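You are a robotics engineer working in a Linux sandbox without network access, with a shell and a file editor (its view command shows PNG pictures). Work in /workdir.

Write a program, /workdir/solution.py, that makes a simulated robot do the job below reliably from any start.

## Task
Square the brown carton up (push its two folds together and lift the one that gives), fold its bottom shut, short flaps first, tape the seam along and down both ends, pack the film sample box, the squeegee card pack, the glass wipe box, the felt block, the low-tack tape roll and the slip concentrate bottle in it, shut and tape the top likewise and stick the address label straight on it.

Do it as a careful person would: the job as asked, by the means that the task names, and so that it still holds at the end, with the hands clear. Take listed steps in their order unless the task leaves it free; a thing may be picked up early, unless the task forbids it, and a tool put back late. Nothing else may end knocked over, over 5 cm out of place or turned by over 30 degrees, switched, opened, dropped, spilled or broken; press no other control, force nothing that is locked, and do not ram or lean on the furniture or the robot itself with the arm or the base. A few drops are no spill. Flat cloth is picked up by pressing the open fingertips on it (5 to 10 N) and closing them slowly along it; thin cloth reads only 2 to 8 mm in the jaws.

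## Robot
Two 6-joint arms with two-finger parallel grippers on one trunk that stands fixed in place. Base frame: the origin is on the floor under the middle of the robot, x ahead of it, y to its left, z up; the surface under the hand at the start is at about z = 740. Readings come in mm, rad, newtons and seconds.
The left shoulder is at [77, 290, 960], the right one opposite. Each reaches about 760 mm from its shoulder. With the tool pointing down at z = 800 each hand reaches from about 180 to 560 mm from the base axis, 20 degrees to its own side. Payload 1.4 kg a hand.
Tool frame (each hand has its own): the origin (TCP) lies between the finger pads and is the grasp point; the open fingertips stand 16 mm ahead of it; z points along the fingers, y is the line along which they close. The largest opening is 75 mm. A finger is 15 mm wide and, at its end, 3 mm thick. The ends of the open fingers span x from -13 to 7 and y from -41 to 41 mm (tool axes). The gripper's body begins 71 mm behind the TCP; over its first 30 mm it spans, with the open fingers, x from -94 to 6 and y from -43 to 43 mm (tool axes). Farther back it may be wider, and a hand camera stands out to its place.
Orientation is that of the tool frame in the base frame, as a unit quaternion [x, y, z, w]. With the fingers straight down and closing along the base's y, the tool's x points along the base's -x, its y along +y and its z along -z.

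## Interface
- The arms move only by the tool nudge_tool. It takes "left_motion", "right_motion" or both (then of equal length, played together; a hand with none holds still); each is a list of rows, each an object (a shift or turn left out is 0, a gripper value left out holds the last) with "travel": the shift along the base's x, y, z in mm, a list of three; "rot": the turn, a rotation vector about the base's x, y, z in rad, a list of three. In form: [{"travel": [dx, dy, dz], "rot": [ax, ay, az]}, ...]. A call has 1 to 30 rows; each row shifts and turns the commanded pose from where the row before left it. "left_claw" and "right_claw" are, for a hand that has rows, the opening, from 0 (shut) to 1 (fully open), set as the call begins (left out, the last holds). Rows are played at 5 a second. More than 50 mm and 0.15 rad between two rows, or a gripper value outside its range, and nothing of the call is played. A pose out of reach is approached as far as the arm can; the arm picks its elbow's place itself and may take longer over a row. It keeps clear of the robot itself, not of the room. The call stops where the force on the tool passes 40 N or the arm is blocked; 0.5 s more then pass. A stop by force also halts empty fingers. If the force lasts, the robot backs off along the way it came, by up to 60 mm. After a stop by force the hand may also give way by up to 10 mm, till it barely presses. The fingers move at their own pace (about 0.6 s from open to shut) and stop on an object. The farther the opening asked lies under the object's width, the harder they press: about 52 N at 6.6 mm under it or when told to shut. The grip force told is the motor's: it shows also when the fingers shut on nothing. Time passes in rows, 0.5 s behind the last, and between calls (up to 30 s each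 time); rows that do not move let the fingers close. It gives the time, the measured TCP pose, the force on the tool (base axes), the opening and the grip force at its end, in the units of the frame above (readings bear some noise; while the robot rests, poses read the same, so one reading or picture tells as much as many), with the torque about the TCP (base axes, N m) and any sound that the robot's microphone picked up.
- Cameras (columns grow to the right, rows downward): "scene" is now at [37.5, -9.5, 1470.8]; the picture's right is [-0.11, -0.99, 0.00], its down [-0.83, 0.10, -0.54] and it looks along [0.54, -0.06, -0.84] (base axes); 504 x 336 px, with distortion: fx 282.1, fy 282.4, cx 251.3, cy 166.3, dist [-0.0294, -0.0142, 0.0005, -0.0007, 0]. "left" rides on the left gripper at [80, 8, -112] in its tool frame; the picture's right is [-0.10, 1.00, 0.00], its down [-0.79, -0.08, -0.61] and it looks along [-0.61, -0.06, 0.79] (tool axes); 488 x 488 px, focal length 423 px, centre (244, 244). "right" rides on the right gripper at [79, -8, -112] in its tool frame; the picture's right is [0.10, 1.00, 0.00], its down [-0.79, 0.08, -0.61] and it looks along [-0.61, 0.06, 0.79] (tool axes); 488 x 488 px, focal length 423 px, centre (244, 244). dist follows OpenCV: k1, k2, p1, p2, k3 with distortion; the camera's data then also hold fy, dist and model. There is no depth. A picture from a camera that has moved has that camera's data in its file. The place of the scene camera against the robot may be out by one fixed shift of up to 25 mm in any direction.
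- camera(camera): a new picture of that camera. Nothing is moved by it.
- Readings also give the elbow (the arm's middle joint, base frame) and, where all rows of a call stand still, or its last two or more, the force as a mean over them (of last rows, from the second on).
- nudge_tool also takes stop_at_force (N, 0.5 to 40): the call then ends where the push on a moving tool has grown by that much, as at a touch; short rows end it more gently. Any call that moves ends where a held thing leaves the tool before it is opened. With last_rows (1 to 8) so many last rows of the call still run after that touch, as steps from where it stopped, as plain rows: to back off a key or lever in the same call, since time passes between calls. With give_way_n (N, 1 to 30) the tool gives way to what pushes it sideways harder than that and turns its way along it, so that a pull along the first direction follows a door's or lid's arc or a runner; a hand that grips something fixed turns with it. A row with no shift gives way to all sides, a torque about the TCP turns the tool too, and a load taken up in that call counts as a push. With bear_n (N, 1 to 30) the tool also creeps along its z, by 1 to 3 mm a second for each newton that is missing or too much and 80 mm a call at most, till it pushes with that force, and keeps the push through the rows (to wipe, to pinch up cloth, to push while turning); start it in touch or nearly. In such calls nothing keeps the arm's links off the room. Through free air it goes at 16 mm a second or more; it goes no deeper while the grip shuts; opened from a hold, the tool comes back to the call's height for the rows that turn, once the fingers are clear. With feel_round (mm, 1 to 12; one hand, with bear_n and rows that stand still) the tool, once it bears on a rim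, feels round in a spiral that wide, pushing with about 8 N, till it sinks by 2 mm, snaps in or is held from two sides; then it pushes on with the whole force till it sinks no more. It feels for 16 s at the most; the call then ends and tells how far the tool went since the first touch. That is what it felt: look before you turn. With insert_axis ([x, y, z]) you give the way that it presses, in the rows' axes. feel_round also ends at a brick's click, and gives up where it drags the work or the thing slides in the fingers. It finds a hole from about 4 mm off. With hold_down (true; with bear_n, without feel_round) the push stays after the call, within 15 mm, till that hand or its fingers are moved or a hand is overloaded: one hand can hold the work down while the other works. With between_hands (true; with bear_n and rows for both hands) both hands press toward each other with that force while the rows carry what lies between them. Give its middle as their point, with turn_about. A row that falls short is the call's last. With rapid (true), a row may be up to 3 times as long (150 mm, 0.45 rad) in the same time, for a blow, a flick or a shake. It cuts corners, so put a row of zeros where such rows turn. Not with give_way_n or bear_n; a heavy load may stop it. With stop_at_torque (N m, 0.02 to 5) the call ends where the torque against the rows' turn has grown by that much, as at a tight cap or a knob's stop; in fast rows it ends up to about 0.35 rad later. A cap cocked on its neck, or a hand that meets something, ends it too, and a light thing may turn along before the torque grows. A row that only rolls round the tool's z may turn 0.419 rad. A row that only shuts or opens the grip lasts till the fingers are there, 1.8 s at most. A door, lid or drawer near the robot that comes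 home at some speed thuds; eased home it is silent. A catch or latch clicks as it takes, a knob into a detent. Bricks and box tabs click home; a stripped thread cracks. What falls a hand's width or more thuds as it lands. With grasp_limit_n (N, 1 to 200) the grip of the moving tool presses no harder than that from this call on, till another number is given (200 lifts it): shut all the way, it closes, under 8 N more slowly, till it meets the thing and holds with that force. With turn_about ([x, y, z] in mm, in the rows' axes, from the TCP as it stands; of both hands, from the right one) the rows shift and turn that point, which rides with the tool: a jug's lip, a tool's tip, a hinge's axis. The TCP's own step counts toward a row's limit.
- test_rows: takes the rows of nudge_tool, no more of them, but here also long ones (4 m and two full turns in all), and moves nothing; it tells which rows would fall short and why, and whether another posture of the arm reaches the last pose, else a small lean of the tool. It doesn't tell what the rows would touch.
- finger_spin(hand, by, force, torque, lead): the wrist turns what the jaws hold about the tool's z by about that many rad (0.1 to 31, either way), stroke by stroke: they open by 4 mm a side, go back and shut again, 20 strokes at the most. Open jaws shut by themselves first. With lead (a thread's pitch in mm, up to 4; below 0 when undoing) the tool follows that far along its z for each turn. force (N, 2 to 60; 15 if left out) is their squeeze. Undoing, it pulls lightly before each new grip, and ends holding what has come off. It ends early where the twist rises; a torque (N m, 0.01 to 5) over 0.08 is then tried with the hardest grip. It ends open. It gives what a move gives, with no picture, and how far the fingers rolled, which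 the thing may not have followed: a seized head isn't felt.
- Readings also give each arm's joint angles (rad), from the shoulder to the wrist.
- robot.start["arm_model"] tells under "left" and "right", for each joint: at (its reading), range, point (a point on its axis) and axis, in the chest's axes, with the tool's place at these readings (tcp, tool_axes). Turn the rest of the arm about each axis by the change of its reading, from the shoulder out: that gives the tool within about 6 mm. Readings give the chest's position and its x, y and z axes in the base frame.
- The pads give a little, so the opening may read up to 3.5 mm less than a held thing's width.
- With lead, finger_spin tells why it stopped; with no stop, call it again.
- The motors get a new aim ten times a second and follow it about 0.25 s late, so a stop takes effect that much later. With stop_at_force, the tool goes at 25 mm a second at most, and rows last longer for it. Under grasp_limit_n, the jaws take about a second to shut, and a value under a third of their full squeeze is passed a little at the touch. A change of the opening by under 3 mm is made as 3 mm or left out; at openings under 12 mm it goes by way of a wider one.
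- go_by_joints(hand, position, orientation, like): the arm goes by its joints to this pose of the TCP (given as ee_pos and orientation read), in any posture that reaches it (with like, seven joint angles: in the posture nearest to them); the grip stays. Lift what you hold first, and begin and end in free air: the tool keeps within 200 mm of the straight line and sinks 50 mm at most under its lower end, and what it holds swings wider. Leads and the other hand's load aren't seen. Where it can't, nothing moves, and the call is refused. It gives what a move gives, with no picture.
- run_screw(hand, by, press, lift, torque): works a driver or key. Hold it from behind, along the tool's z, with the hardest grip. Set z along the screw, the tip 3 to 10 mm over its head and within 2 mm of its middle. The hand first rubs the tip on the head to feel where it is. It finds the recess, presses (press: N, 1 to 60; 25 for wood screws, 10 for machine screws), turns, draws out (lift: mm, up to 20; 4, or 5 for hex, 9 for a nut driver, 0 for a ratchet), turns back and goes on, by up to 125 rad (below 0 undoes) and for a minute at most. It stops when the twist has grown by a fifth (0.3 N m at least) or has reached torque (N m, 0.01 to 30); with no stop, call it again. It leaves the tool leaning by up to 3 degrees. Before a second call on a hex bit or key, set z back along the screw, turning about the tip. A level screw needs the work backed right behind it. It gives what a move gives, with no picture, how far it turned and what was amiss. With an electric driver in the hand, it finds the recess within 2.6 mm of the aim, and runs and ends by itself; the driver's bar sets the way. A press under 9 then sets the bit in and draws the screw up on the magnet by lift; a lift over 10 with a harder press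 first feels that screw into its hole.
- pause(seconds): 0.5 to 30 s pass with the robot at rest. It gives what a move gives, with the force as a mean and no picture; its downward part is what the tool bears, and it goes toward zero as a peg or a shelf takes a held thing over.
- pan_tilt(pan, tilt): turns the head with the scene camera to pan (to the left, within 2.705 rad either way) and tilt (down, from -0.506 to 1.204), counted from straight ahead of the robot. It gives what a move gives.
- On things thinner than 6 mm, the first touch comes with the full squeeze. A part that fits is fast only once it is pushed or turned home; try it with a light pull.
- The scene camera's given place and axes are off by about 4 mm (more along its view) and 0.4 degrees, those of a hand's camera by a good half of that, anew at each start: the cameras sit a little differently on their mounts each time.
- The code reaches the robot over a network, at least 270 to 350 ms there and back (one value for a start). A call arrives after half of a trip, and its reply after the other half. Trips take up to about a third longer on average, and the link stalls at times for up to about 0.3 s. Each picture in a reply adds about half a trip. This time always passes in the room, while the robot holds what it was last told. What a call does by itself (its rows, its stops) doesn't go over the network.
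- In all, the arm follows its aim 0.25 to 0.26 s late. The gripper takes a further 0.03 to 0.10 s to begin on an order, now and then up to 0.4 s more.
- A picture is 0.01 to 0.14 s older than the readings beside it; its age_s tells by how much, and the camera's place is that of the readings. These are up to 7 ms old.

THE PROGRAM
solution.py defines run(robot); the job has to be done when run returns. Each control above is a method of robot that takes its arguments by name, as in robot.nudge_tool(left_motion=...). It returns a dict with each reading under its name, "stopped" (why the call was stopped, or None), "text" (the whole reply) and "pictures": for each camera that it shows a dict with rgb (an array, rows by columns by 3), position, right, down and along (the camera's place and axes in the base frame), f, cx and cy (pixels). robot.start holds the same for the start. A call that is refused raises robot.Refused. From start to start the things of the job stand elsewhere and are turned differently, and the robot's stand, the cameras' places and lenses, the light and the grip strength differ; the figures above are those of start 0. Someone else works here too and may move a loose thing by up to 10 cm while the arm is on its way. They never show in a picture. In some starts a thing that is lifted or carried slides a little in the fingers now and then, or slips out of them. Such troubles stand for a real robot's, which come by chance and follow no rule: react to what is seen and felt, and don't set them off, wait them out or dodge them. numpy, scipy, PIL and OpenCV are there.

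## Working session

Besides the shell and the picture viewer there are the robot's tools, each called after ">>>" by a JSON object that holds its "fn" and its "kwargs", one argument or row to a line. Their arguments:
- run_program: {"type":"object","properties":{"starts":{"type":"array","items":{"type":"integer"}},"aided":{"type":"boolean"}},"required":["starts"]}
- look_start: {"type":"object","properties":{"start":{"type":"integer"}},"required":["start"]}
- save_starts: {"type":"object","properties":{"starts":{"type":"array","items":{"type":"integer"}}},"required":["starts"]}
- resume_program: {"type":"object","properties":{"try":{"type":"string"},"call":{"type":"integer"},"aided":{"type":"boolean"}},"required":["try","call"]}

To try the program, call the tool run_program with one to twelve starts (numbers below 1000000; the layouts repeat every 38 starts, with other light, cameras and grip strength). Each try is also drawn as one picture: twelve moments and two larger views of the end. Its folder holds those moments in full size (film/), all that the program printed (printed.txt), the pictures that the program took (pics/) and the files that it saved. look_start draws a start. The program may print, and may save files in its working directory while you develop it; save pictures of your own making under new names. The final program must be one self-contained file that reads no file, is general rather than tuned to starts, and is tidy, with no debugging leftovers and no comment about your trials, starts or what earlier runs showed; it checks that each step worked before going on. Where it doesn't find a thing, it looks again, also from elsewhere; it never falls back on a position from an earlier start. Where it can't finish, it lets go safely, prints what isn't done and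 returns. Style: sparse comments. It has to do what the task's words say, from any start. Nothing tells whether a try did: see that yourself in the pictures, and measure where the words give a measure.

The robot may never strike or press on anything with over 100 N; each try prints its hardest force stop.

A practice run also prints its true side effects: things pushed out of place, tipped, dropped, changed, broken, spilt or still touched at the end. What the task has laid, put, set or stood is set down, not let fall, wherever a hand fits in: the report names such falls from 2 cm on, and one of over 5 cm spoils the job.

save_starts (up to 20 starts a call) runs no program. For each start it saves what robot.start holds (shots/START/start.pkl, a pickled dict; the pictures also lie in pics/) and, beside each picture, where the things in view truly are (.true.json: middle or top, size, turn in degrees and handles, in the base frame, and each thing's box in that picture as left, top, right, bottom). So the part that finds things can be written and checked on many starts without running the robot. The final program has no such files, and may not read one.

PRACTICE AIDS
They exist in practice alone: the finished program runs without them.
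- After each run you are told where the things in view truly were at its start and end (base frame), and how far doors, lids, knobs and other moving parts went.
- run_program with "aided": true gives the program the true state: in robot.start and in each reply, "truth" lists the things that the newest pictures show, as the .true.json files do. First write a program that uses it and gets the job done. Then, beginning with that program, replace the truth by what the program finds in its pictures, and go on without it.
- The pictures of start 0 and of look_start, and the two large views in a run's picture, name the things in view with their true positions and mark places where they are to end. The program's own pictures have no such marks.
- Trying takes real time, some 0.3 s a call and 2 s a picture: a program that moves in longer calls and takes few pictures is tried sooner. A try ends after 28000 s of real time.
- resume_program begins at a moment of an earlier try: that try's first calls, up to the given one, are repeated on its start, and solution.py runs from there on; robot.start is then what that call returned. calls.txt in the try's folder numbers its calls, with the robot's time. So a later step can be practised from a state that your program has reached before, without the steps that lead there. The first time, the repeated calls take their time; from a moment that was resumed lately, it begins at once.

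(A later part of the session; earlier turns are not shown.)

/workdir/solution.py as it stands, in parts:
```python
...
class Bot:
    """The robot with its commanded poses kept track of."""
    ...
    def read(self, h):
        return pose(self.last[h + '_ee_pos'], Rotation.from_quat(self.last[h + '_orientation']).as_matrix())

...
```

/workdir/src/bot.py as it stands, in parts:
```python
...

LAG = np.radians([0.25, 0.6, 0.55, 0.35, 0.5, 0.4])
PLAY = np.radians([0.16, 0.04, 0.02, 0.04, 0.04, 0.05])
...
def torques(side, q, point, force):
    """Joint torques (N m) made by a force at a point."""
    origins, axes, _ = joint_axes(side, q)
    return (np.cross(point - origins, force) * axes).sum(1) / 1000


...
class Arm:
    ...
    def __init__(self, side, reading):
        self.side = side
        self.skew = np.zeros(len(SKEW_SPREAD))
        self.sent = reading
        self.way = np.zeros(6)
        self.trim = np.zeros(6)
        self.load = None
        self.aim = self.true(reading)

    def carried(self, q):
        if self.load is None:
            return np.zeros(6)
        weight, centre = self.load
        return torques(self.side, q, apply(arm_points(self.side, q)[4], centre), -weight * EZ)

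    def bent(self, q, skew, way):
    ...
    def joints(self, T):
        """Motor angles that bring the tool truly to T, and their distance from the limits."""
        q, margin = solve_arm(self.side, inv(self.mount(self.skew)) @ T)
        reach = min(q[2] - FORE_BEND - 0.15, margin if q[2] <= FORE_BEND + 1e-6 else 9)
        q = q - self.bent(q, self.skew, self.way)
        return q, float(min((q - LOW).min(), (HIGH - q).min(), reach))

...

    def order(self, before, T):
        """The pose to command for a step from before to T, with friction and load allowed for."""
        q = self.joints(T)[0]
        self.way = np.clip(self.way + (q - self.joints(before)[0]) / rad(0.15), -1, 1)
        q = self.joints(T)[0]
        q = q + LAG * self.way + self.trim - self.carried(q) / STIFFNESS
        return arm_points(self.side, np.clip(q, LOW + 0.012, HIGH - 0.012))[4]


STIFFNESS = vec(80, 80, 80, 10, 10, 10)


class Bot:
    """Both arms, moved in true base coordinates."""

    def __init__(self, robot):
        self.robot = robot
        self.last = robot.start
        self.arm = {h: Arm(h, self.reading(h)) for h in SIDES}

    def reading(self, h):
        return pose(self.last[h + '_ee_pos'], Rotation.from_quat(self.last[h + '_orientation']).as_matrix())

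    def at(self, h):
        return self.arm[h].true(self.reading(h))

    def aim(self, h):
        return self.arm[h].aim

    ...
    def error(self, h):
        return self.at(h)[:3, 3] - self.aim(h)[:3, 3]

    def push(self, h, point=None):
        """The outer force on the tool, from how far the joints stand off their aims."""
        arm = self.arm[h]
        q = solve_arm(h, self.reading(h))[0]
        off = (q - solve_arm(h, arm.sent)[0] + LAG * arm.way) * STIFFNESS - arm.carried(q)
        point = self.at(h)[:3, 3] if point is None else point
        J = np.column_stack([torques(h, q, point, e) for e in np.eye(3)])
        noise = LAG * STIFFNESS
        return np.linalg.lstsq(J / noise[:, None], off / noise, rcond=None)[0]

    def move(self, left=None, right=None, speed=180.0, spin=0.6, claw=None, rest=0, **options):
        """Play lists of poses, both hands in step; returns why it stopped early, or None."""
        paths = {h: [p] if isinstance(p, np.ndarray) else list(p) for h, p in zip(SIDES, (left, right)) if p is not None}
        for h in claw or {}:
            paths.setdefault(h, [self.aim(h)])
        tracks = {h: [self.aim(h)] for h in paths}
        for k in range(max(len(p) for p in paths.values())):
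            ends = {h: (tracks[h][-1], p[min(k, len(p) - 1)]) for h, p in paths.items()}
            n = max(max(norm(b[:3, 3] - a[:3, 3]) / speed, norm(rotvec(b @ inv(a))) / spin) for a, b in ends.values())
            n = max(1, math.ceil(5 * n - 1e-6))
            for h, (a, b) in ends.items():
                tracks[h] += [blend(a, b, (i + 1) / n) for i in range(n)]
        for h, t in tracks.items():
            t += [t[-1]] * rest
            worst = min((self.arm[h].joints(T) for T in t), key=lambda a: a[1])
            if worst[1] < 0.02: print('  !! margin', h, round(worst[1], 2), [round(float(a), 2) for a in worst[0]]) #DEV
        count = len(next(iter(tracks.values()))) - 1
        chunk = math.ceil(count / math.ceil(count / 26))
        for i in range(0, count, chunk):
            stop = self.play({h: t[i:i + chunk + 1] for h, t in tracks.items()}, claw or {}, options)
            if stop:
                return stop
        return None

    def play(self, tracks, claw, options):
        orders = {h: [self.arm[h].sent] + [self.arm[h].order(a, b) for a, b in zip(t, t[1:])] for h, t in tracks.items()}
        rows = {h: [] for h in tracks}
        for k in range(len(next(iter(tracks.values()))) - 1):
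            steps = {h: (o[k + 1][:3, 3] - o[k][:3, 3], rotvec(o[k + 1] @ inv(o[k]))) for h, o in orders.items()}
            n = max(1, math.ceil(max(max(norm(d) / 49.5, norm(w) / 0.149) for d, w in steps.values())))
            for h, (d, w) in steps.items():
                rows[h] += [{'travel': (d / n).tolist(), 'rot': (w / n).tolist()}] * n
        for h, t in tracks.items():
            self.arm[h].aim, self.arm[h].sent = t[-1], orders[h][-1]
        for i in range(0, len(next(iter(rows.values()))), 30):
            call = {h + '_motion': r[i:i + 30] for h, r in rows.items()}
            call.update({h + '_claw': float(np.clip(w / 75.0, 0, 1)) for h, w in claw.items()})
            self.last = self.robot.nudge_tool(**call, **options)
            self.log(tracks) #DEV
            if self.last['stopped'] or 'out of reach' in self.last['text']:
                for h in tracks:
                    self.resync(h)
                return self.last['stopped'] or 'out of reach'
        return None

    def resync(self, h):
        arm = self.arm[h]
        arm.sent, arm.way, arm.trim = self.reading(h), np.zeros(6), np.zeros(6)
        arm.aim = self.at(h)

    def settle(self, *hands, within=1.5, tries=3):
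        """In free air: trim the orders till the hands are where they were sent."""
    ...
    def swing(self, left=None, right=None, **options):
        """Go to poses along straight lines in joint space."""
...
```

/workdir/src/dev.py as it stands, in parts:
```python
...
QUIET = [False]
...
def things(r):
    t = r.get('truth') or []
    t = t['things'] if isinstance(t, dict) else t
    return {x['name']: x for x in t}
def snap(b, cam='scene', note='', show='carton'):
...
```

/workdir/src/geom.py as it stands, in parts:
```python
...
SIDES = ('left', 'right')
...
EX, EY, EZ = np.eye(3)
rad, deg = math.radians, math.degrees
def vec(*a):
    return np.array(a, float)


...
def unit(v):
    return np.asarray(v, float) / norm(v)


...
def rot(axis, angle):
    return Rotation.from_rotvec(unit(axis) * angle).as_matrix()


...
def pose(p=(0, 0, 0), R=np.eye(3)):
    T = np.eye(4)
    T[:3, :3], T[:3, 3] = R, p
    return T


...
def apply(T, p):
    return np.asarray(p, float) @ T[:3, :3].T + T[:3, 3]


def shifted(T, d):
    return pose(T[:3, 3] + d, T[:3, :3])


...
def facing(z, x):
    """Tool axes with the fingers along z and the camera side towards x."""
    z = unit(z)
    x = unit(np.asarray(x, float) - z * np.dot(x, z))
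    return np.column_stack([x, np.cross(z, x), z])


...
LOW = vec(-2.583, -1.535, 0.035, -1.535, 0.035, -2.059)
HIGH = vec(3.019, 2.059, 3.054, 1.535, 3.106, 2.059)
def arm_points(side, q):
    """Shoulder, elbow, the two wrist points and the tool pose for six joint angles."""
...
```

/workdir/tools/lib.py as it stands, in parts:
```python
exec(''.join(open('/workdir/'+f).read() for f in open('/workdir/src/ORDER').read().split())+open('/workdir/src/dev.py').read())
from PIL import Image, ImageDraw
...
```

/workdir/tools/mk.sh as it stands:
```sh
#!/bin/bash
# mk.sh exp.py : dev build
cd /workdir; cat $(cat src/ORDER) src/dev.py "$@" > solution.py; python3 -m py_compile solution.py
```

```bash
cd /workdir; cat >> src/dev.py <<'E'
def devbot(robot, start=None):
    import os
    b = Bot(robot); key = 'ck/%s_%.1f_%.1f.pkl' % (start, robot.start['time_s'], robot.start['left_ee_pos'][0])
    if robot.start['time_s'] > 0:
        b.arm, b.memo = pickle.load(open('/workdir/' + key, 'rb'))
        b.arm = {h: Arm.__new__(Arm) for h in SIDES} if False else {h: _arm(d) for h, d in b.arm.items()}
    else:
        b.memo = {}
        S = pickle.load(open('/workdir/v/skew.pkl', 'rb'))
        for h in SIDES:
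            b.arm[h].skew = S[str(start), h]; b.resync(h)
    b.start = start
    return b
def _arm(d):
    a = Arm.__new__(Arm); a.__dict__.update(d); return a
def ck(b, note=''):
    L = b.last
    pickle.dump(({h: a.__dict__ for h, a in b.arm.items()}, b.memo), open('/workdir/ck/%s_%.1f_%.1f.pkl' % (b.start, L['time_s'], L['left_ee_pos'][0]), 'wb'))
    print('CK', note, L['time_s'])
def tip(p, R): return pose(np.asarray(p, float) - R @ vec(0, 0, 16), R)
E
mkdir -p ck; cat > exp/e3.py <<'E'
def run(robot):
    b=devbot(robot,15)
    X,Y=445,35
    RL=facing([0.15,0,-1],-EX); RR=facing([0.1,math.sin(rad(40)),-math.cos(rad(40))],-EX)
    b.swing(left=tip((X,Y+122,830),RL),right=tip((X,Y-280,830),RR),claw={'left':0,'right':0})
    b.move(left=tip((X,Y+122,760),RL),right=tip((X,Y-280,760),RR)); b.settle(*SIDES)
    b.move(left=tip((X,Y+122,740),RL),right=tip((X,Y-280,741),RR),speed=40)
    b.move(left=tip((X,Y+111,740),RL),right=tip((X,Y-262,741),RR),speed=40)
    snap(b,'right')
    for k in range(1,4):
        b.move(left=tip((X,Y+111-3*k,740),RL),right=tip((X,Y-262+8*k,741),RR),speed=40)
    snap(b,'right')
    for a in (5,10,20,30,45,60,75,90):
        b.move(right=tip((X,Y-110-150*math.cos(rad(a))+20,741+150*math.sin(rad(a))*(1-a/400)),RR),speed=60)
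        snap(b,show='wall,carton' if a in (20,90) else 'wall')
    ck(b,'square')
    b.move(right=shifted(b.aim('right'),(0,-40,0)),speed=40); snap(b,show='wall')
    b.move(right=shifted(b.aim('right'),(0,-60,0)),speed=40); snap(b,show='wall')
E
tools/mk.sh exp/e3.py
```

```text
(no output)
```

>>> {"fn": "run_program", "kwargs": {
  "starts": [15],
  "aided": true
}}

```text
start 15: the program ran to its end; ended at 32 s after 29 calls; force stops 0; side effects: kit carton right is still touched; kit carton left is still touched; picture: runs/007_start15/film.png
truly, at the start (base frame, mm): brown carton middle [445.0, 35.0, 742.0], turned -90.0 degrees; film sample box middle [599.0, 401.0, 758.0], turned -113.0 degrees; brown carton inside top [400.0, 35.0, 818.0], turned -90.0 degrees; squeegee card pack middle [481.0, 327.0, 749.0], turned 11.0 degrees; glass wipe box middle [629.0, 127.0, 754.0], turned 49.0 degrees; felt block middle [365.0, 252.0, 752.0], turned 155.0 degrees; low-tack tape roll middle [314.0, 398.0, 749.0], turned 112.0 degrees; slip concentrate bottle middle [697.0, 279.0, 775.0], turned -142.0 degrees; brown carton left bottom flap middle [360.0, 70.0, 748.0], turned to 0.0 degrees (shut 90.0, open 0.0); brown carton back bottom flap middle [356.0, -115.0, 751.0], turned to 0.0 degrees (shut 90.0, open 0.0); brown carton front bottom flap middle [356.0, 35.0, 742.0], turned to 0.0 degrees (shut 90.0, open 0.0); brown carton left wall middle [445.0, 70.0, 748.0], turned to 2.0 degrees (shut 90.0, open 0.0); brown carton back wall middle [445.0, -115.0, 751.0], turned to 178.0 degrees (shut 90.0, open 0.0); brown carton left top flap middle [530.0, 70.0, 748.0], turned to 0.0 degrees (shut 90.0, open 0.0); brown carton front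 top flap middle [534.0, 35.0, 742.0], turned to 0.0 degrees (shut 90.0, open 0.0); brown carton back top flap middle [534.0, -115.0, 751.0], turned to 0.0 degrees (shut 90.0, open 0.0)
truly, at the end (base frame, mm): brown carton middle [436.0, 80.0, 776.0], turned -87.0 degrees; film sample box middle [599.0, 401.0, 758.0], turned -113.0 degrees; brown carton inside top [390.0, 102.0, 849.0], turned -87.0 degrees; squeegee card pack middle [481.0, 327.0, 749.0], turned 11.0 degrees; glass wipe box middle [629.0, 127.0, 754.0], turned 49.0 degrees; felt block middle [365.0, 252.0, 752.0], turned 155.0 degrees; low-tack tape roll middle [314.0, 398.0, 749.0], turned 112.0 degrees; slip concentrate bottle middle [697.0, 279.0, 775.0], turned -142.0 degrees; address label middle [630.0, -285.0, 815.0], turned -90.0 degrees; brown carton left wall middle [434.0, 115.0, 771.0], turned to 2.0 degrees (shut 90.0, open 0.0); brown carton right wall middle [445.0, -95.0, 836.0], turned to 2.0 degrees (shut 90.0, open 0.0); brown carton left bottom flap middle [349.0, 111.0, 771.0], turned to 0.0 degrees (shut 90.0, open 0.0); brown carton left top flap middle [519.0, 120.0, 771.0], turned to 0.0 degrees (shut 90.0, open 0.0); brown carton right bottom flap middle [361.0, -99.0, 836.0], turned to -0.0 degrees (shut 90.0, open 0.0); brown carton back wall middle [443.0, -59.0, 831.0], turned to 178.0 degrees (shut 90.0, open 0.0); brown carton front bottom flap middle [347.0, 75.0, 776.0], turned to -0.0 degrees (shut 90.0, open 0.0)
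truly, parts that move: brown carton left bottom flap turns from 90 (shut) to 0 (open) degrees: 0 at the start, 0 to 0 on the way, 0 at the end; brown carton back bottom flap turns from 90 (shut) to 0 (open) degrees: 0 at the start, 0 to 0 on the way, 0 at the end; brown carton front bottom flap turns from 90 (shut) to 0 (open) degrees: 0 at the start, 0 to 0 on the way, -0 at the end; brown carton left wall turns from 90 (shut) to 0 (open) degrees: 2 at the start, 2 to 2 on the way, 2 at the end; brown carton back wall turns from 90 (shut) to 0 (open) degrees: 178 at the start, 178 to 178 on the way, 178 at the end; brown carton left top flap turns from 90 (shut) to 0 (open) degrees: 0 at the start, 0 to 0 on the way, 0 at the end; brown carton front top flap turns from 90 (shut) to 0 (open) degrees: 0 at the start, 0 to 0 on the way, 0 at the end; brown carton back top flap turns from 90 (shut) to 0 (open) degrees: 0 at the start, 0 to 0 on the way, 0 at the end
[443 147 757] e[0.5 9.6 1. ] r[2 0 0] F[0.2 1.9 0.8] w0.0
  [10.4] r p[ 444 -232  754] e[  1.  -18.3   1.2] r[-2  0 -2] F[-1.4 -7.2  5.6] w0.0
SNAP right  wall 5 brown carton [446, 37, 742] y-90 t0; left wall 2 c[446, 72, 748]; right wall 2 c[446, -148, 744]; left B 0; right B 0; left T 0; back wall 178 c[446, -113, 751]; front B 0; front T 0
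  [12.1] r p[ 445 -230  760] e[  1.1 -15.4  -6.2] r[-2  0 -1] F[-0.3 -4.9  2.1] w0.0
SNAP scene  wall 6 left wall 2 c[446, 73, 749]; right wall 2 c[447, -147, 748]; back wall 178 c[447, -112, 754]
  [13.8] r p[ 445 -227  770] e[  1.8 -14.4  -8.4] r[-3  0 -1] F[ 0.3 -3.8 -0. ] w0.0
SNAP scene  wall 7 left wall 2 c[445, 77, 751]; right wall 2 c[447, -143, 756]; back wall 178 c[447, -108, 762]
  [15.8] r p[ 446 -223  793] e[  2.3 -16.8  -8.7] r[-3  0 -1] F[-0.2 -4.7  0.4] w0.0
SNAP scene  wall 9 brown carton [445, 44, 753] y-89 t6; left wall 2 c[445, 80, 756]; right wall 2 c[447, -140, 775]; left B 0; left T 0; right B 0; back wall 178 c[447, -104, 778]; front B 0
  [17.5] r p[ 447 -216  814] e[  3.5 -20.6  -8.7] r[-4  0 -1] F[-0.4 -6.   1. ] w0.0
SNAP scene  wall 10 left wall 2 c[445, 85, 760]; right wall 2 c[448, -133, 791]; back wall 178 c[448, -97, 792]
  [19.4] r p[ 450 -199  838] e[  7.1 -27.4  -9.3] r[-5 -1 -2] F[ 0.1 -7.9  1.6] w0.0
SNAP scene  wall 11 left wall 2 c[444, 97, 765]; right wall 2 c[452, -118, 810]; back wall 178 c[450, -82, 809]
  [21.3] r p[ 458 -178  853] e[ 14.3 -38.1 -10.3] r[-7 -2 -3] F[  0.7 -10.7   2.5] w0.0
SNAP scene  wall 12 left wall 2 c[444, 113, 768]; right wall 2 c[458, -100, 822]; back wall 178 c[456, -64, 819]
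  [23.4] r p[ 464 -157  859] e[ 21.1 -52.8 -12.2] r[-9 -3 -5] F[  0.7 -14.6   4.2] w0.0
SNAP scene  wall 13 left wall 2 c[443, 131, 769]; right wall 2 c[463, -80, 827]; back wall 178 c[460, -45, 823]
  [25.5] r p[ 484 -134  860] e[ 40.3 -69.2  -9.2] r[-12  -6  -7] F[  2.  -18.2   5.9] w0.0
SNAP scene  wall 14 brown carton [446, 113, 773] y-79 t17; left wall 2 c[440, 148, 769]; right wall 2 c[479, -60, 828]; left B 0; left T 0; right B 0; back wall 178 c[472, -25, 824]; front B 0
CK square 25.5
  [28.0] r p[ 460 -141  858] e[ 17.  -36.2 -11.7] r[-8 -3 -4] F[ 1.6 -9.3 -0.4] w0.0
SNAP scene  wall 16 left wall 2 c[434, 146, 769]; right wall 2 c[458, -65, 826]; back wall 178 c[454, -30, 823]
  [31.0] r p[ 446 -174  868] e[ 2.2 -8.5 -1.9] r[-2  0 -1] F[-0.2 -2.7  0.5] w0.0
SNAP scene  wall 17 left wall 2 c[434, 116, 771]; right wall 2 c[445, -95, 836]; back wall 178 c[443, -59, 831]
```

```bash
cd /workdir; python3 - <<'E'
s=open('/workdir/src/bot.py').read()
s=s.replace("""        self.load = None
        self.aim""","""        self.load = (0.0, np.zeros(3))
        self.press, self.contact = np.zeros(3), TIP
        self.aim""")
s=s.replace("""        if self.load is None:
            return np.zeros(6)
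        weight, centre = self.load
        return torques(self.side, q, apply(arm_points(self.side, q)[4], centre), -weight * EZ)
""","""        \"\"\"Joint torques from the thing in the hand and from the push that is asked for.\"\"\"
        weight, centre = self.load
        if not weight and not self.press.any():
            return np.zeros(6)
        T = arm_points(self.side, q)[4]
        return torques(self.side, q, apply(T, centre), -weight * EZ) + torques(self.side, q, apply(T, self.contact), -self.press)
""")
s=s.replace("LAG = np","TIP = vec(0, 0, 16)\nSTIFFNESS = vec(80, 80, 80, 10, 10, 10)\nLAG = np",1).replace("\n\nSTIFFNESS = vec(80, 80, 80, 10, 10, 10)\n\n\nclass Bot","\n\nclass Bot")
s=s.replace("""        point = self.at(h)[:3, 3] if point is None else point
""","""        point = apply(self.at(h), arm.contact)
""").replace("def push(self, h, point=None):","def push(self, h):").replace("off / noise, rcond=None)[0]","off / noise, rcond=None)[0] - arm.press")
s=s.replace("claw=None, rest=0, **options):\n        \"\"\"Play","claw=None, rest=0, press=None, **options):\n        \"\"\"Play")
s=s.replace("""        for h in claw or {}:
            paths""","""        for h in [*(claw or {}), *(press or {})]:
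            paths""")
s=s.replace("""            n = max(1, math.ceil(5 * n - 1e-6))
""","""            n = max(1, math.ceil(5 * n - 1e-6), least)
""").replace("rest=0, press=None,","rest=0, press=None, least=1,")
s=s.replace("""        for i in range(0, count, chunk):
            stop = self.play({h: t[i:i + chunk + 1] for h, t in tracks.items()}, claw or {}, options)
""","""        ramp = np.minimum(np.arange(count + 1) / (count - rest), 1)[:, None]
        for h in tracks:
            now = self.arm[h].press
            tracks[h] = list(zip(tracks[h], now + ramp * (np.asarray((press or {}).get(h, now)) - now)))
        for i in range(0, count, chunk):
            stop = self.play({h: t[i:i + chunk + 1] for h, t in tracks.items()}, claw or {}, options)
""")
s=s.replace("[self.arm[h].order(a, b) for a, b in zip(t, t[1:])]","[self.arm[h].order(*step) for step in t[1:]]")
s=s.replace("""        for h, t in tracks.items():
            self.arm[h].aim, self.arm[h].sent = t[-1], orders[h][-1]
""","")
a=s.index("    def order(self"); b=s.index("class Bot")
s=s[:a]+'''    def order(self, T, press):
        """The pose to command next, with friction and load allowed for."""
        self.way = np.clip(self.way + (self.joints(T)[0] - self.joints(self.aim)[0]) / rad(0.15), -1, 1)
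        self.aim, self.press = T, press
        q = self.joints(T)[0]
        q = q + LAG * self.way + self.trim - self.carried(q) / STIFFNESS
        self.sent = arm_points(self.side, np.clip(q, LOW + 0.012, HIGH - 0.012))[4]
        return self.sent


'''+s[b:]
s=s.replace("arm.sent, arm.way, arm.trim = self.reading(h), np.zeros(6), np.zeros(6)","arm.sent, arm.way, arm.trim, arm.press = self.reading(h), np.zeros(6), np.zeros(6), np.zeros(3)")
open('/workdir/src/bot.py','w').write(s)
E
cat > exp/e3.py <<'E'
def run(robot):
    b=devbot(robot,15)
    X,Y=445,35
    def lean(a): return facing([0.15,math.sin(rad(a)),-math.cos(rad(a))],-EX)
    RL=lean(-25); RR=lean(0)
    QUIET[0]=True
    b.swing(left=tip((X,Y+125,830),RL),right=tip((X,Y-275,830),RR),claw={'left':0,'right':0})
    b.move(left=tip((X,Y+125,760),RL),right=tip((X,Y-275,760),RR)); b.settle(*SIDES)
    b.move(left=tip((X,Y+125,740),RL),right=tip((X,Y-275,741),RR),speed=40)
    QUIET[0]=False
    b.move(left=tip((X,Y+112,740),RL),right=tip((X,Y-264,741),RR),speed=40)
    ck(b,'touch')
    for f in (5,10,15,20,25):
        b.move(press={'left':(0,-f,-2),'right':(0,f,0.5+f*0.03)},least=4)
        print(b.last['left_contact_force'],b.last['right_contact_force'])
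        r=snap(b,show='wall')
        if things(r).get('brown carton left wall',{}).get('now',0)>5: break
    snap(b,'right',show='xx')
    for a in (5,10,20):
        b.move(right=tip((X,Y-114-150*math.cos(rad(a)),741+150*math.sin(rad(a))),RR),speed=60)
        snap(b,show='wall')
E
tools/mk.sh exp/e3.py
```

```text
(no output)
```

>>> {"fn": "run_program", "kwargs": {
  "starts": [15],
  "aided": true
}}

```text
start 15: the program ran to its end; ended at 23 s after 21 calls; force stops 0; side effects: kit carton left is still touched; picture: runs/008_start15/film.png
truly, at the start (base frame, mm): brown carton middle [445.0, 35.0, 742.0], turned -90.0 degrees; film sample box middle [599.0, 401.0, 758.0], turned -113.0 degrees; brown carton inside top [400.0, 35.0, 818.0], turned -90.0 degrees; squeegee card pack middle [481.0, 327.0, 749.0], turned 11.0 degrees; glass wipe box middle [629.0, 127.0, 754.0], turned 49.0 degrees; felt block middle [365.0, 252.0, 752.0], turned 155.0 degrees; low-tack tape roll middle [314.0, 398.0, 749.0], turned 112.0 degrees; slip concentrate bottle middle [697.0, 279.0, 775.0], turned -142.0 degrees; brown carton left bottom flap middle [360.0, 70.0, 748.0], turned to 0.0 degrees (shut 90.0, open 0.0); brown carton back bottom flap middle [356.0, -115.0, 751.0], turned to 0.0 degrees (shut 90.0, open 0.0); brown carton front bottom flap middle [356.0, 35.0, 742.0], turned to 0.0 degrees (shut 90.0, open 0.0); brown carton left wall middle [445.0, 70.0, 748.0], turned to 2.0 degrees (shut 90.0, open 0.0); brown carton back wall middle [445.0, -115.0, 751.0], turned to 178.0 degrees (shut 90.0, open 0.0); brown carton left top flap middle [530.0, 70.0, 748.0], turned to 0.0 degrees (shut 90.0, open 0.0); brown carton front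 top flap middle [534.0, 35.0, 742.0], turned to 0.0 degrees (shut 90.0, open 0.0); brown carton back top flap middle [534.0, -115.0, 751.0], turned to 0.0 degrees (shut 90.0, open 0.0)
truly, at the end (base frame, mm): brown carton middle [449.0, 32.0, 742.0], turned -88.0 degrees; film sample box middle [599.0, 401.0, 758.0], turned -113.0 degrees; brown carton inside top [404.0, 31.0, 818.0], turned -88.0 degrees; squeegee card pack middle [481.0, 327.0, 749.0], turned 11.0 degrees; glass wipe box middle [629.0, 127.0, 754.0], turned 49.0 degrees; felt block middle [365.0, 252.0, 752.0], turned 155.0 degrees; low-tack tape roll middle [314.0, 398.0, 749.0], turned 112.0 degrees; slip concentrate bottle middle [697.0, 279.0, 775.0], turned -142.0 degrees; address label middle [630.0, -285.0, 815.0], turned -90.0 degrees; brown carton left wall middle [448.0, 68.0, 748.0], turned to 2.0 degrees (shut 90.0, open 0.0); brown carton back wall middle [454.0, -117.0, 751.0], turned to 178.0 degrees (shut 90.0, open 0.0); brown carton left bottom flap middle [363.0, 65.0, 748.0], turned to 0.0 degrees (shut 90.0, open 0.0); brown carton left top flap middle [533.0, 70.0, 748.0], turned to 0.0 degrees (shut 90.0, open 0.0); brown carton back bottom flap middle [365.0, -120.0, 751.0], turned to 0.0 degrees (shut 90.0, open 0.0); brown carton front bottom flap middle [360.0, 30.0, 742.0], turned to 0.0 degrees (shut 90.0, open 0.0); brown carton back top flap middle [543.0, -115.0, 751.0], turned to 0.0 degrees (shut 90.0, open 0.0)
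truly, parts that move: brown carton left bottom flap turns from 90 (shut) to 0 (open) degrees: 0 at the start, 0 to 0 on the way, 0 at the end; brown carton back bottom flap turns from 90 (shut) to 0 (open) degrees: 0 at the start, 0 to 0 on the way, 0 at the end; brown carton front bottom flap turns from 90 (shut) to 0 (open) degrees: 0 at the start, 0 to 0 on the way, 0 at the end; brown carton left wall turns from 90 (shut) to 0 (open) degrees: 2 at the start, 2 to 3 on the way, 2 at the end; brown carton back wall turns from 90 (shut) to 0 (open) degrees: 178 at the start, 177 to 178 on the way, 178 at the end; brown carton left top flap turns from 90 (shut) to 0 (open) degrees: 0 at the start, 0 to 0 on the way, 0 at the end; brown carton front top flap turns from 90 (shut) to 0 (open) degrees: 0 at the start, 0 to 0 on the way, 0 at the end; brown carton back top flap turns from 90 (shut) to 0 (open) degrees: 0 at the start, 0 to 0 on the way, 0 at the end
  [6.5] l p[442 154 756] e[-0.3 -0.1  1.6] r[0 0 0] F[-0.2  0.2  0.2] w0.0
  [6.5] r p[ 441 -231  757] e[-1.3 -2.   0.2] r[-1  0  0] F[-0.1 -0.4  0.2] w0.0
CK touch 6.5
  [8.1] l p[443 152 755] e[ 0.3 -1.5  0.3] r[0 0 0] F[-0.1  4.5  1. ] w0.0
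  [8.1] r p[ 442 -228  757] e[-0.8  0.7  0.5] r[0 0 0] F[-0.3 -5.   0.1] w0.0
[-5.5, 5.6, 4.7] [-3.6, -6.4, -0.7]
SNAP scene  wall 3 left wall 2 c[445, 71, 748]; back wall 178 c[446, -114, 751]
  [10.2] l p[442 152 754] e[-0.4 -1.5 -0.2] r[1 0 0] F[-0.1  9.4  0.4] w0.0
  [10.2] r p[ 442 -228  757] e[-0.9  0.6  0.5] r[-1  0  0] F[ -0.2 -10.2   0.2] w0.0
[-2.0, 9.7, 2.0] [-3.5, -10.7, 0.1]
SNAP scene  wall 5 left wall 2 c[446, 71, 748]; back wall 178 c[446, -114, 751]
  [12.5] l p[442 153 753] e[-1.  -1.2 -1. ] r[1 0 0] F[-0.  14.3 -0.4] w0.0
  [12.5] r p[ 442 -229  758] e[-0.2  0.1  0.8] r[-1  0  0] F[ -0.2 -15.4   0.5] w0.0
[-6.1, 13.6, 2.9] [-3.9, -15.7, 1.2]
SNAP scene  wall 6 left wall 2 c[446, 71, 749]; back wall 178 c[447, -114, 752]
  [14.7] l p[441 153 753] e[-1.4 -1.2 -1.5] r[1 0 0] F[ 0.2 19.  -1.3] w0.0
  [14.7] r p[ 443 -229  758] e[ 0.6 -0.1  1.2] r[-1  0  0] F[ -0.  -20.5   0.6] w0.0
[-2.9, 18.8, 2.8] [-3.1, -20.6, 1.7]
SNAP scene  wall 7 left wall 2 c[446, 71, 749]; back wall 177 c[449, -114, 753]
  [16.8] l p[441 153 752] e[-1.5 -0.9 -2. ] r[2 0 0] F[ 0.3 23.9 -1.7] w0.0
  [16.8] r p[ 443 -229  758] e[ 0.7 -0.3  1.4] r[-2  0  0] F[  0.1 -25.6   0.9] w0.0
[-2.9, 23.8, 2.7] [0.8, -23.8, 1.0]
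SNAP scene  wall 9 left wall 2 c[446, 72, 749]; back wall 177 c[449, -113, 753]
SNAP right  wall 9 
  [19.4] r p[ 448 -240  776] e[  5.  -11.3   6.2] r[-5 -1  1] F[  0.4 -27.7   4. ] w0.0
   >> [19.4] stops so far: 1 / stopped in row 2 (right hand): the arm was blocked; the commanded pose is now the measured one
SNAP scene  wall 11 right wall 2 c[455, -152, 744]; left wall 2 c[448, 68, 748]; back wall 178 c[454, -117, 751]
  [20.9] r p[ 443 -215  780] e[ 0.8 12.2 -2.7] r[ 4  0 -1] F[ 0.2  3.  -1.5] w0.0
   >> [20.9] stops so far: 1
SNAP scene  wall 12 right wall 2 c[455, -153, 744]; left wall 2 c[448, 68, 748]; back wall 178 c[454, -117, 751]
  [22.7] r p[ 444 -207  807] e[ 1.8 12.7 -1.5] r[ 4  0 -1] F[ 0.3  3.1 -1.1] w0.0
   >> [22.7] stops so far: 1
SNAP scene  wall 13 right wall 2 c[455, -153, 744]; left wall 2 c[448, 68, 748]; back wall 178 c[454, -117, 751]
```

```bash
cd /workdir; cat >> src/dev.py <<'E'
def live(b, keys='wall'):
    T = things(b.last); o = []
    for n, x in T.items():
        if any(k in n for k in keys.split(',')) and 'inside' not in n:
            n = n.replace('brown carton ', '').replace(' flap', '').replace('bottom', 'B').replace('top', 'T')
            if 'now' in x: o.append('%s %d' % (n, x['now']) + (' c%s' % [int(a) for a in x['centre']] if 'wall' in n else ''))
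            else: o.append('%s %s y%d t%d' % (n, [int(a) for a in x['centre']], x['yaw'], x['tilt']))
    return '; '.join(o)
def true_carton(r):
    T = things(r); i = T['brown carton inside']
    return i
E
cat > exp/e3.py <<'E'
def run(robot):
    b=devbot(robot,15)
    def lean(a): return facing([0.15,math.sin(rad(a)),-math.cos(rad(a))],-EX)
    QUIET[0]=True
    X,Y=445,35
    b.swing(left=tip((X,Y+125,830),lean(0)),right=tip((X,Y-275,830),lean(0)),claw={'left':0,'right':0})
    for aL,aR,f in ((-25,8,26),(-12,0,26),(-35,15,26),(0,15,26)):
        r=snap(b,show='xx'); i=true_carton(r); yaw=rad(i['yaw']+90); F=pose(vec(*i['top'][:2],0),rot(EZ,yaw))@pose((45,0,0))
        print('TRY',aL,aR,f,i)
        RL=lean(aL); RR=lean(aR); u=F[:3,1]
        b.move(left=F@tip((0,125,790),RL),right=F@tip((0,-275,790),RR))
        b.move(left=F@tip((0,125,760),RL),right=F@tip((0,-275,760),RR)); b.settle(*SIDES)
        b.move(left=F@tip((0,125,740),RL),right=F@tip((0,-275,740),RR),speed=40)
        b.move(left=F@tip((0,112,740),RL),right=F@tip((0,-263,740),RR),speed=40)
        b.move(press={'left':-f*u-2*EZ,'right':f*u+0.5*EZ},least=12)
        snap(b,show='wall')
        for z in (2,4,6,9,12,16,22,30):
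            s=b.move(right=F@tip((0,-263+z*z/300,740+z),RR),speed=10)
            print(z,b.error('right'),b.push('right'),b.error('left'),live(b))
            if s or b.error('right')[1]>15: break
        if things(b.last).get('brown carton left wall',{}).get('now',0)>8: ck(b); return
        b.move(press={'left':(0,0,0),'right':(0,0,0)},least=5)
        b.move(left=F@tip((0,135,790),RL),right=F@tip((0,-285,790),RR)); b.settle(*SIDES)
E
tools/mk.sh exp/e3.py
```

```text
(no output)
```

>>> {"fn": "run_program", "kwargs": {
  "starts": [15],
  "aided": true
}}

```text
start 15: the program ran to its end; ended at 26 s after 19 calls; force stops 0; side effects: kit carton is still touched; kit carton left is still touched; kit carton right is still touched; picture: runs/009_start15/film.png
truly, at the start (base frame, mm): brown carton middle [445.0, 35.0, 742.0], turned -90.0 degrees; film sample box middle [599.0, 401.0, 758.0], turned -113.0 degrees; brown carton inside top [400.0, 35.0, 818.0], turned -90.0 degrees; squeegee card pack middle [481.0, 327.0, 749.0], turned 11.0 degrees; glass wipe box middle [629.0, 127.0, 754.0], turned 49.0 degrees; felt block middle [365.0, 252.0, 752.0], turned 155.0 degrees; low-tack tape roll middle [314.0, 398.0, 749.0], turned 112.0 degrees; slip concentrate bottle middle [697.0, 279.0, 775.0], turned -142.0 degrees; brown carton left bottom flap middle [360.0, 70.0, 748.0], turned to 0.0 degrees (shut 90.0, open 0.0); brown carton back bottom flap middle [356.0, -115.0, 751.0], turned to 0.0 degrees (shut 90.0, open 0.0); brown carton front bottom flap middle [356.0, 35.0, 742.0], turned to 0.0 degrees (shut 90.0, open 0.0); brown carton left wall middle [445.0, 70.0, 748.0], turned to 2.0 degrees (shut 90.0, open 0.0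); brown carton back wall middle [445.0, -115.0, 751.0], turned to 178.0 degrees (shut 90.0, open 0.0); brown carton left top flap middle [530.0, 70.0, 748.0], turned to 0.0 degrees (shut 90.0, open 0.0); brown carton front top flap middle [534.0, 35.0, 742.0], turned to 0.0 degrees (shut 90.0, open 0.0); brown carton back top flap middle [534.0, -115.0, 751.0], turned to 0.0 degrees (shut 90.0, open 0.0)
truly, at the end (base frame, mm): brown carton middle [450.0, 36.0, 742.0], turned -87.0 degrees; film sample box middle [599.0, 401.0, 758.0], turned -113.0 degrees; brown carton inside top [406.0, 34.0, 818.0], turned -87.0 degrees; squeegee card pack middle [481.0, 327.0, 749.0], turned 11.0 degrees; glass wipe box middle [629.0, 127.0, 754.0], turned 49.0 degrees; felt block middle [365.0, 252.0, 752.0], turned 155.0 degrees; low-tack tape roll middle [314.0, 398.0, 749.0], turned 112.0 degrees; slip concentrate bottle middle [697.0, 279.0, 775.0], turned -142.0 degrees; address label middle [630.0, -285.0, 815.0], turned -90.0 degrees; brown carton left wall middle [448.0, 77.0, 772.0], turned to 21.1 degrees (shut 90.0, open 0.0); brown carton right wall middle [458.0, -145.0, 769.0], turned to 21.1 degrees (shut 90.0, open 0.0); brown carton left top flap middle [533.0, 80.0, 772.0], turned to 0.0 degrees (shut 90.0, open 0.0); brown carton back wall middle [456.0, -104.0, 799.0], turned to 158.9 degrees (shut 90.0, open 0.0); brown carton left bottom flap middle [363.0, 73.0, 772.0], turned to 0.0 degrees (shut 90.0, open 0.0); brown carton right bottom flap middle [373.0, -148.0, 769.0], turned to -0.0 degrees (shut 90.0, open 0.0); brown carton back top flap middle [545.0, -100.0, 799.0], turned to 0.0 degrees (shut 90.0, open 0.0)
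truly, parts that move: brown carton left bottom flap turns from 90 (shut) to 0 (open) degrees: 0 at the start, 0 to 0 on the way, 0 at the end; brown carton back bottom flap turns from 90 (shut) to 0 (open) degrees: 0 at the start, 0 to 0 on the way, 0 at the end; brown carton front bottom flap turns from 90 (shut) to 0 (open) degrees: 0 at the start, 0 to 0 on the way, 0 at the end; brown carton left wall turns from 90 (shut) to 0 (open) degrees: 2 at the start, 2 to 21.1 on the way, 21.1 at the end; brown carton back wall turns from 90 (shut) to 0 (open) degrees: 178 at the start, 158.9 to 178 on the way, 158.9 at the end; brown carton left top flap turns from 90 (shut) to 0 (open) degrees: 0 at the start, 0 to 0 on the way, 0 at the end; brown carton front top flap turns from 90 (shut) to 0 (open) degrees: 0 at the start, 0 to 0 on the way, 0 at the end; brown carton back top flap turns from 90 (shut) to 0 (open) degrees: 0 at the start, 0 to 0 on the way, 0 at the end
SNAP scene  wall 1 
TRY -25 8 26 {'name': 'brown carton inside', 'top': [400.0, 35.0, 818.0], 'size': [208.0, 138.0], 'yaw': -90.0}
SNAP scene  wall 7 left wall 2 c[446, 71, 749]; back wall 177 c[449, -114, 753]
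2 [9.7 0.7 2.5] [  0.9 -26.3  -1.8] [ 1.8 -1.2 -1.8] left wall 3 c[446, 71, 750]; back wall 176 c[450, -114, 755]
4 [10.3  1.1  2.3] [  1.  -26.2  -2. ] [ 1.8 -1.2 -1.8] left wall 4 c[447, 71, 751]; back wall 175 c[450, -113, 757]
6 [11.   1.2  3.3] [  1.1 -26.2  -1.7] [ 1.9 -1.2 -1.8] left wall 5 c[447, 72, 753]; back wall 174 c[451, -113, 760]
9 [11.5  1.2  3.5] [  1.2 -26.1  -1.8] [ 1.9 -1.2 -1.8] left wall 6 c[447, 72, 754]; back wall 173 c[451, -113, 763]
12 [13.   1.7  5.5] [  1.1 -26.1  -0.9] [ 1.9 -1.2 -1.8] left wall 8 c[447, 72, 757]; back wall 171 c[452, -112, 768]
16 [14.8  2.2  7.8] [  0.9 -26.1   0.2] [ 1.9 -1.3 -1.8] left wall 11 c[448, 73, 760]; back wall 168 c[454, -111, 775]
22 [15.8  3.2 10. ] [  1.  -25.9   0.8] [ 1.9 -1.4 -1.8] left wall 14 c[448, 74, 764]; back wall 165 c[455, -109, 783]
30 [18.1  6.2 17.4] [  0.4 -25.7   3.8] [ 1.8 -1.4 -1.8] left wall 21 c[448, 77, 772]; back wall 159 c[456, -104, 799]
CK  26.2
```

```bash
cd /workdir
cat > exp/e4.py <<'E'
def run(robot):
    b=devbot(robot,15); QUIET[0]=True
    def lean(a): return facing([0.15,math.sin(rad(a)),-math.cos(rad(a))],-EX)
    X,Y=445,35; F=pose((X,Y,0))
    r=snap(b,show='wall')
    for th,f,l in ((25,12,3),(35,8,-2),(50,6,-8),(65,6,-14),(80,6,-20),(90,6,-22),(100,6,-24)):
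        c=vec(0,-110-150*math.cos(rad(th)),3.5+150*math.sin(rad(th))); d=unit(vec(0,110,0)-c)
        R=lean(l); p=c+vec(0,-7,740)+R[:,2]*12
        b.move(right=F@tip(p,R),press={'right':f*d,'left':(0,-f*d[1],-2)},speed=40)
        print(th,b.error('right'),b.push('right'),b.error('left'),b.push('left'),live(b))
    snap(b,'right',show='wall'); snap(b,show='carton')
    ck(b,'over')
    b.move(press={'right':(0,0,0),'left':(0,0,0)},least=4);  print(live(b))
    for k in range(4):
        b.move(right=shifted(b.aim('right'),(0,-15,8)),speed=30); print(b.error('right'),b.push('right'),live(b))
    for k in range(3):
        b.last=robot.pause(seconds=3); print(live(b))
    snap(b,show='carton')
    ck(b,'free')
E
tools/mk.sh exp/e4.py
```

```text
(no output)
```

>>> {"fn": "resume_program", "kwargs": {
  "try": "runs/009_start15",
  "call": 19,
  "aided": true
}}

```text
start 15: the program crashed; ended at 26 s after 0 calls; force stops 0; side effects: kit carton is still touched; kit carton left is still touched; kit carton right is still touched; picture: runs/010_start15/film.png
truly, at the start (base frame, mm): brown carton middle [445.0, 35.0, 742.0], turned -90.0 degrees; film sample box middle [599.0, 401.0, 758.0], turned -113.0 degrees; brown carton inside top [400.0, 35.0, 818.0], turned -90.0 degrees; squeegee card pack middle [481.0, 327.0, 749.0], turned 11.0 degrees; glass wipe box middle [629.0, 127.0, 754.0], turned 49.0 degrees; felt block middle [365.0, 252.0, 752.0], turned 155.0 degrees; low-tack tape roll middle [314.0, 398.0, 749.0], turned 112.0 degrees; slip concentrate bottle middle [697.0, 279.0, 775.0], turned -142.0 degrees; brown carton left bottom flap middle [360.0, 70.0, 748.0], turned to 0.0 degrees (shut 90.0, open 0.0); brown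 carton back bottom flap middle [356.0, -115.0, 751.0], turned to 0.0 degrees (shut 90.0, open 0.0); brown carton front bottom flap middle [356.0, 35.0, 742.0], turned to 0.0 degrees (shut 90.0, open 0.0); brown carton left wall middle [445.0, 70.0, 748.0], turned to 2.0 degrees (shut 90.0, open 0.0); brown carton back wall middle [445.0, -115.0, 751.0], turned to 178.0 degrees (shut 90.0, open 0.0); brown carton left top flap middle [530.0, 70.0, 748.0], turned to 0.0 degrees (shut 90.0, open 0.0); brown carton front top flap middle [534.0, 35.0, 742.0], turned to 0.0 degrees (shut 90.0, open 0.0); brown carton back top flap middle [534.0, -115.0, 751.0], turned to 0.0 degrees (shut 90.0, open 0.0)
truly, at the end (base frame, mm): brown carton middle [450.0, 36.0, 742.0], turned -87.0 degrees; film sample box middle [599.0, 401.0, 758.0], turned -113.0 degrees; brown carton inside top [406.0, 34.0, 818.0], turned -87.0 degrees; squeegee card pack middle [481.0, 327.0, 749.0], turned 11.0 degrees; glass wipe box middle [629.0, 127.0, 754.0], turned 49.0 degrees; felt block middle [365.0, 252.0, 752.0], turned 155.0 degrees; low-tack tape roll middle [314.0, 398.0, 749.0], turned 112.0 degrees; slip concentrate bottle middle [697.0, 279.0, 775.0], turned -142.0 degrees; address label middle [630.0, -285.0, 815.0], turned -90.0 degrees; brown carton left wall middle [448.0, 77.0, 772.0], turned to 21.1 degrees (shut 90.0, open 0.0); brown carton right wall middle [458.0, -145.0, 769.0], turned to 21.1 degrees (shut 90.0, open 0.0); brown carton left top flap middle [533.0, 80.0, 772.0], turned to 0.0 degrees (shut 90.0, open 0.0); brown carton back wall middle [456.0, -104.0, 799.0], turned to 158.9 degrees (shut 90.0, open 0.0); brown carton left bottom flap middle [363.0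, 73.0, 772.0], turned to 0.0 degrees (shut 90.0, open 0.0); brown carton right bottom flap middle [373.0, -148.0, 769.0], turned to -0.0 degrees (shut 90.0, open 0.0); brown carton back top flap middle [545.0, -100.0, 799.0], turned to 0.0 degrees (shut 90.0, open 0.0)
truly, parts that move: brown carton left bottom flap turns from 90 (shut) to 0 (open) degrees: 0 at the start, 0 to 0 on the way, 0 at the end; brown carton back bottom flap turns from 90 (shut) to 0 (open) degrees: 0 at the start, 0 to 0 on the way, 0 at the end; brown carton front bottom flap turns from 90 (shut) to 0 (open) degrees: 0 at the start, 0 to 0 on the way, 0 at the end; brown carton left wall turns from 90 (shut) to 0 (open) degrees: 2 at the start, 2 to 21.1 on the way, 21.1 at the end; brown carton back wall turns from 90 (shut) to 0 (open) degrees: 178 at the start, 158.9 to 178 on the way, 158.9 at the end; brown carton left top flap turns from 90 (shut) to 0 (open) degrees: 0 at the start, 0 to 0 on the way, 0 at the end; brown carton front top flap turns from 90 (shut) to 0 (open) degrees: 0 at the start, 0 to 0 on the way, 0 at the end; brown carton back top flap turns from 90 (shut) to 0 (open) degrees: 0 at the start, 0 to 0 on the way, 0 at the end
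Traceback (most recent call last):
  File "solution.py", line 442, in run
    b=devbot(robot,15); QUIET[0]=True
  File "solution.py", line 414, in devbot
    b.arm, b.memo = pickle.load(open('/workdir/' + key, 'rb'))
                                ~~~~^^^^^^^^^^^^^^^^^^^^^^^^^
FileNotFoundError: [Errno 2] No such file or directory: '/workdir/ck/15_26.2_444.5.pkl'
```

```bash
cd /workdir; ls ck; tail -3 runs/009_start15/calls.txt; python3 - <<'E'
s=open('/workdir/src/dev.py').read()
s=s.replace("""key = 'ck/%s_%.1f_%.1f.pkl' % (start, robot.start['time_s'], robot.start['left_ee_pos'][0])
    if robot.start['time_s'] > 0:
""","""S = robot.start
    if robot.start['time_s'] > 0:
        import glob
        c = []
        for f in glob.glob('/workdir/ck/%s_*.pkl' % start):
            t, x = map(float, os.path.basename(f)[:-4].split('_')[1:3])
            if abs(t - S['time_s']) < 0.3 and abs(x - S['left_ee_pos'][0]) < 1.5: c.append((-os.path.getmtime(f), f))
        key = min(c)[1][9:]
""")
open('/workdir/src/dev.py','w').write(s)
E
tools/mk.sh exp/e4.py
```

```text
15_25.5_424.3.pkl
15_26.2_444.6.pkl
15_6.5_441.1.pkl
17 22.7 s nudge_tool
18 24.4 s nudge_tool
19 26.2 s nudge_tool
```

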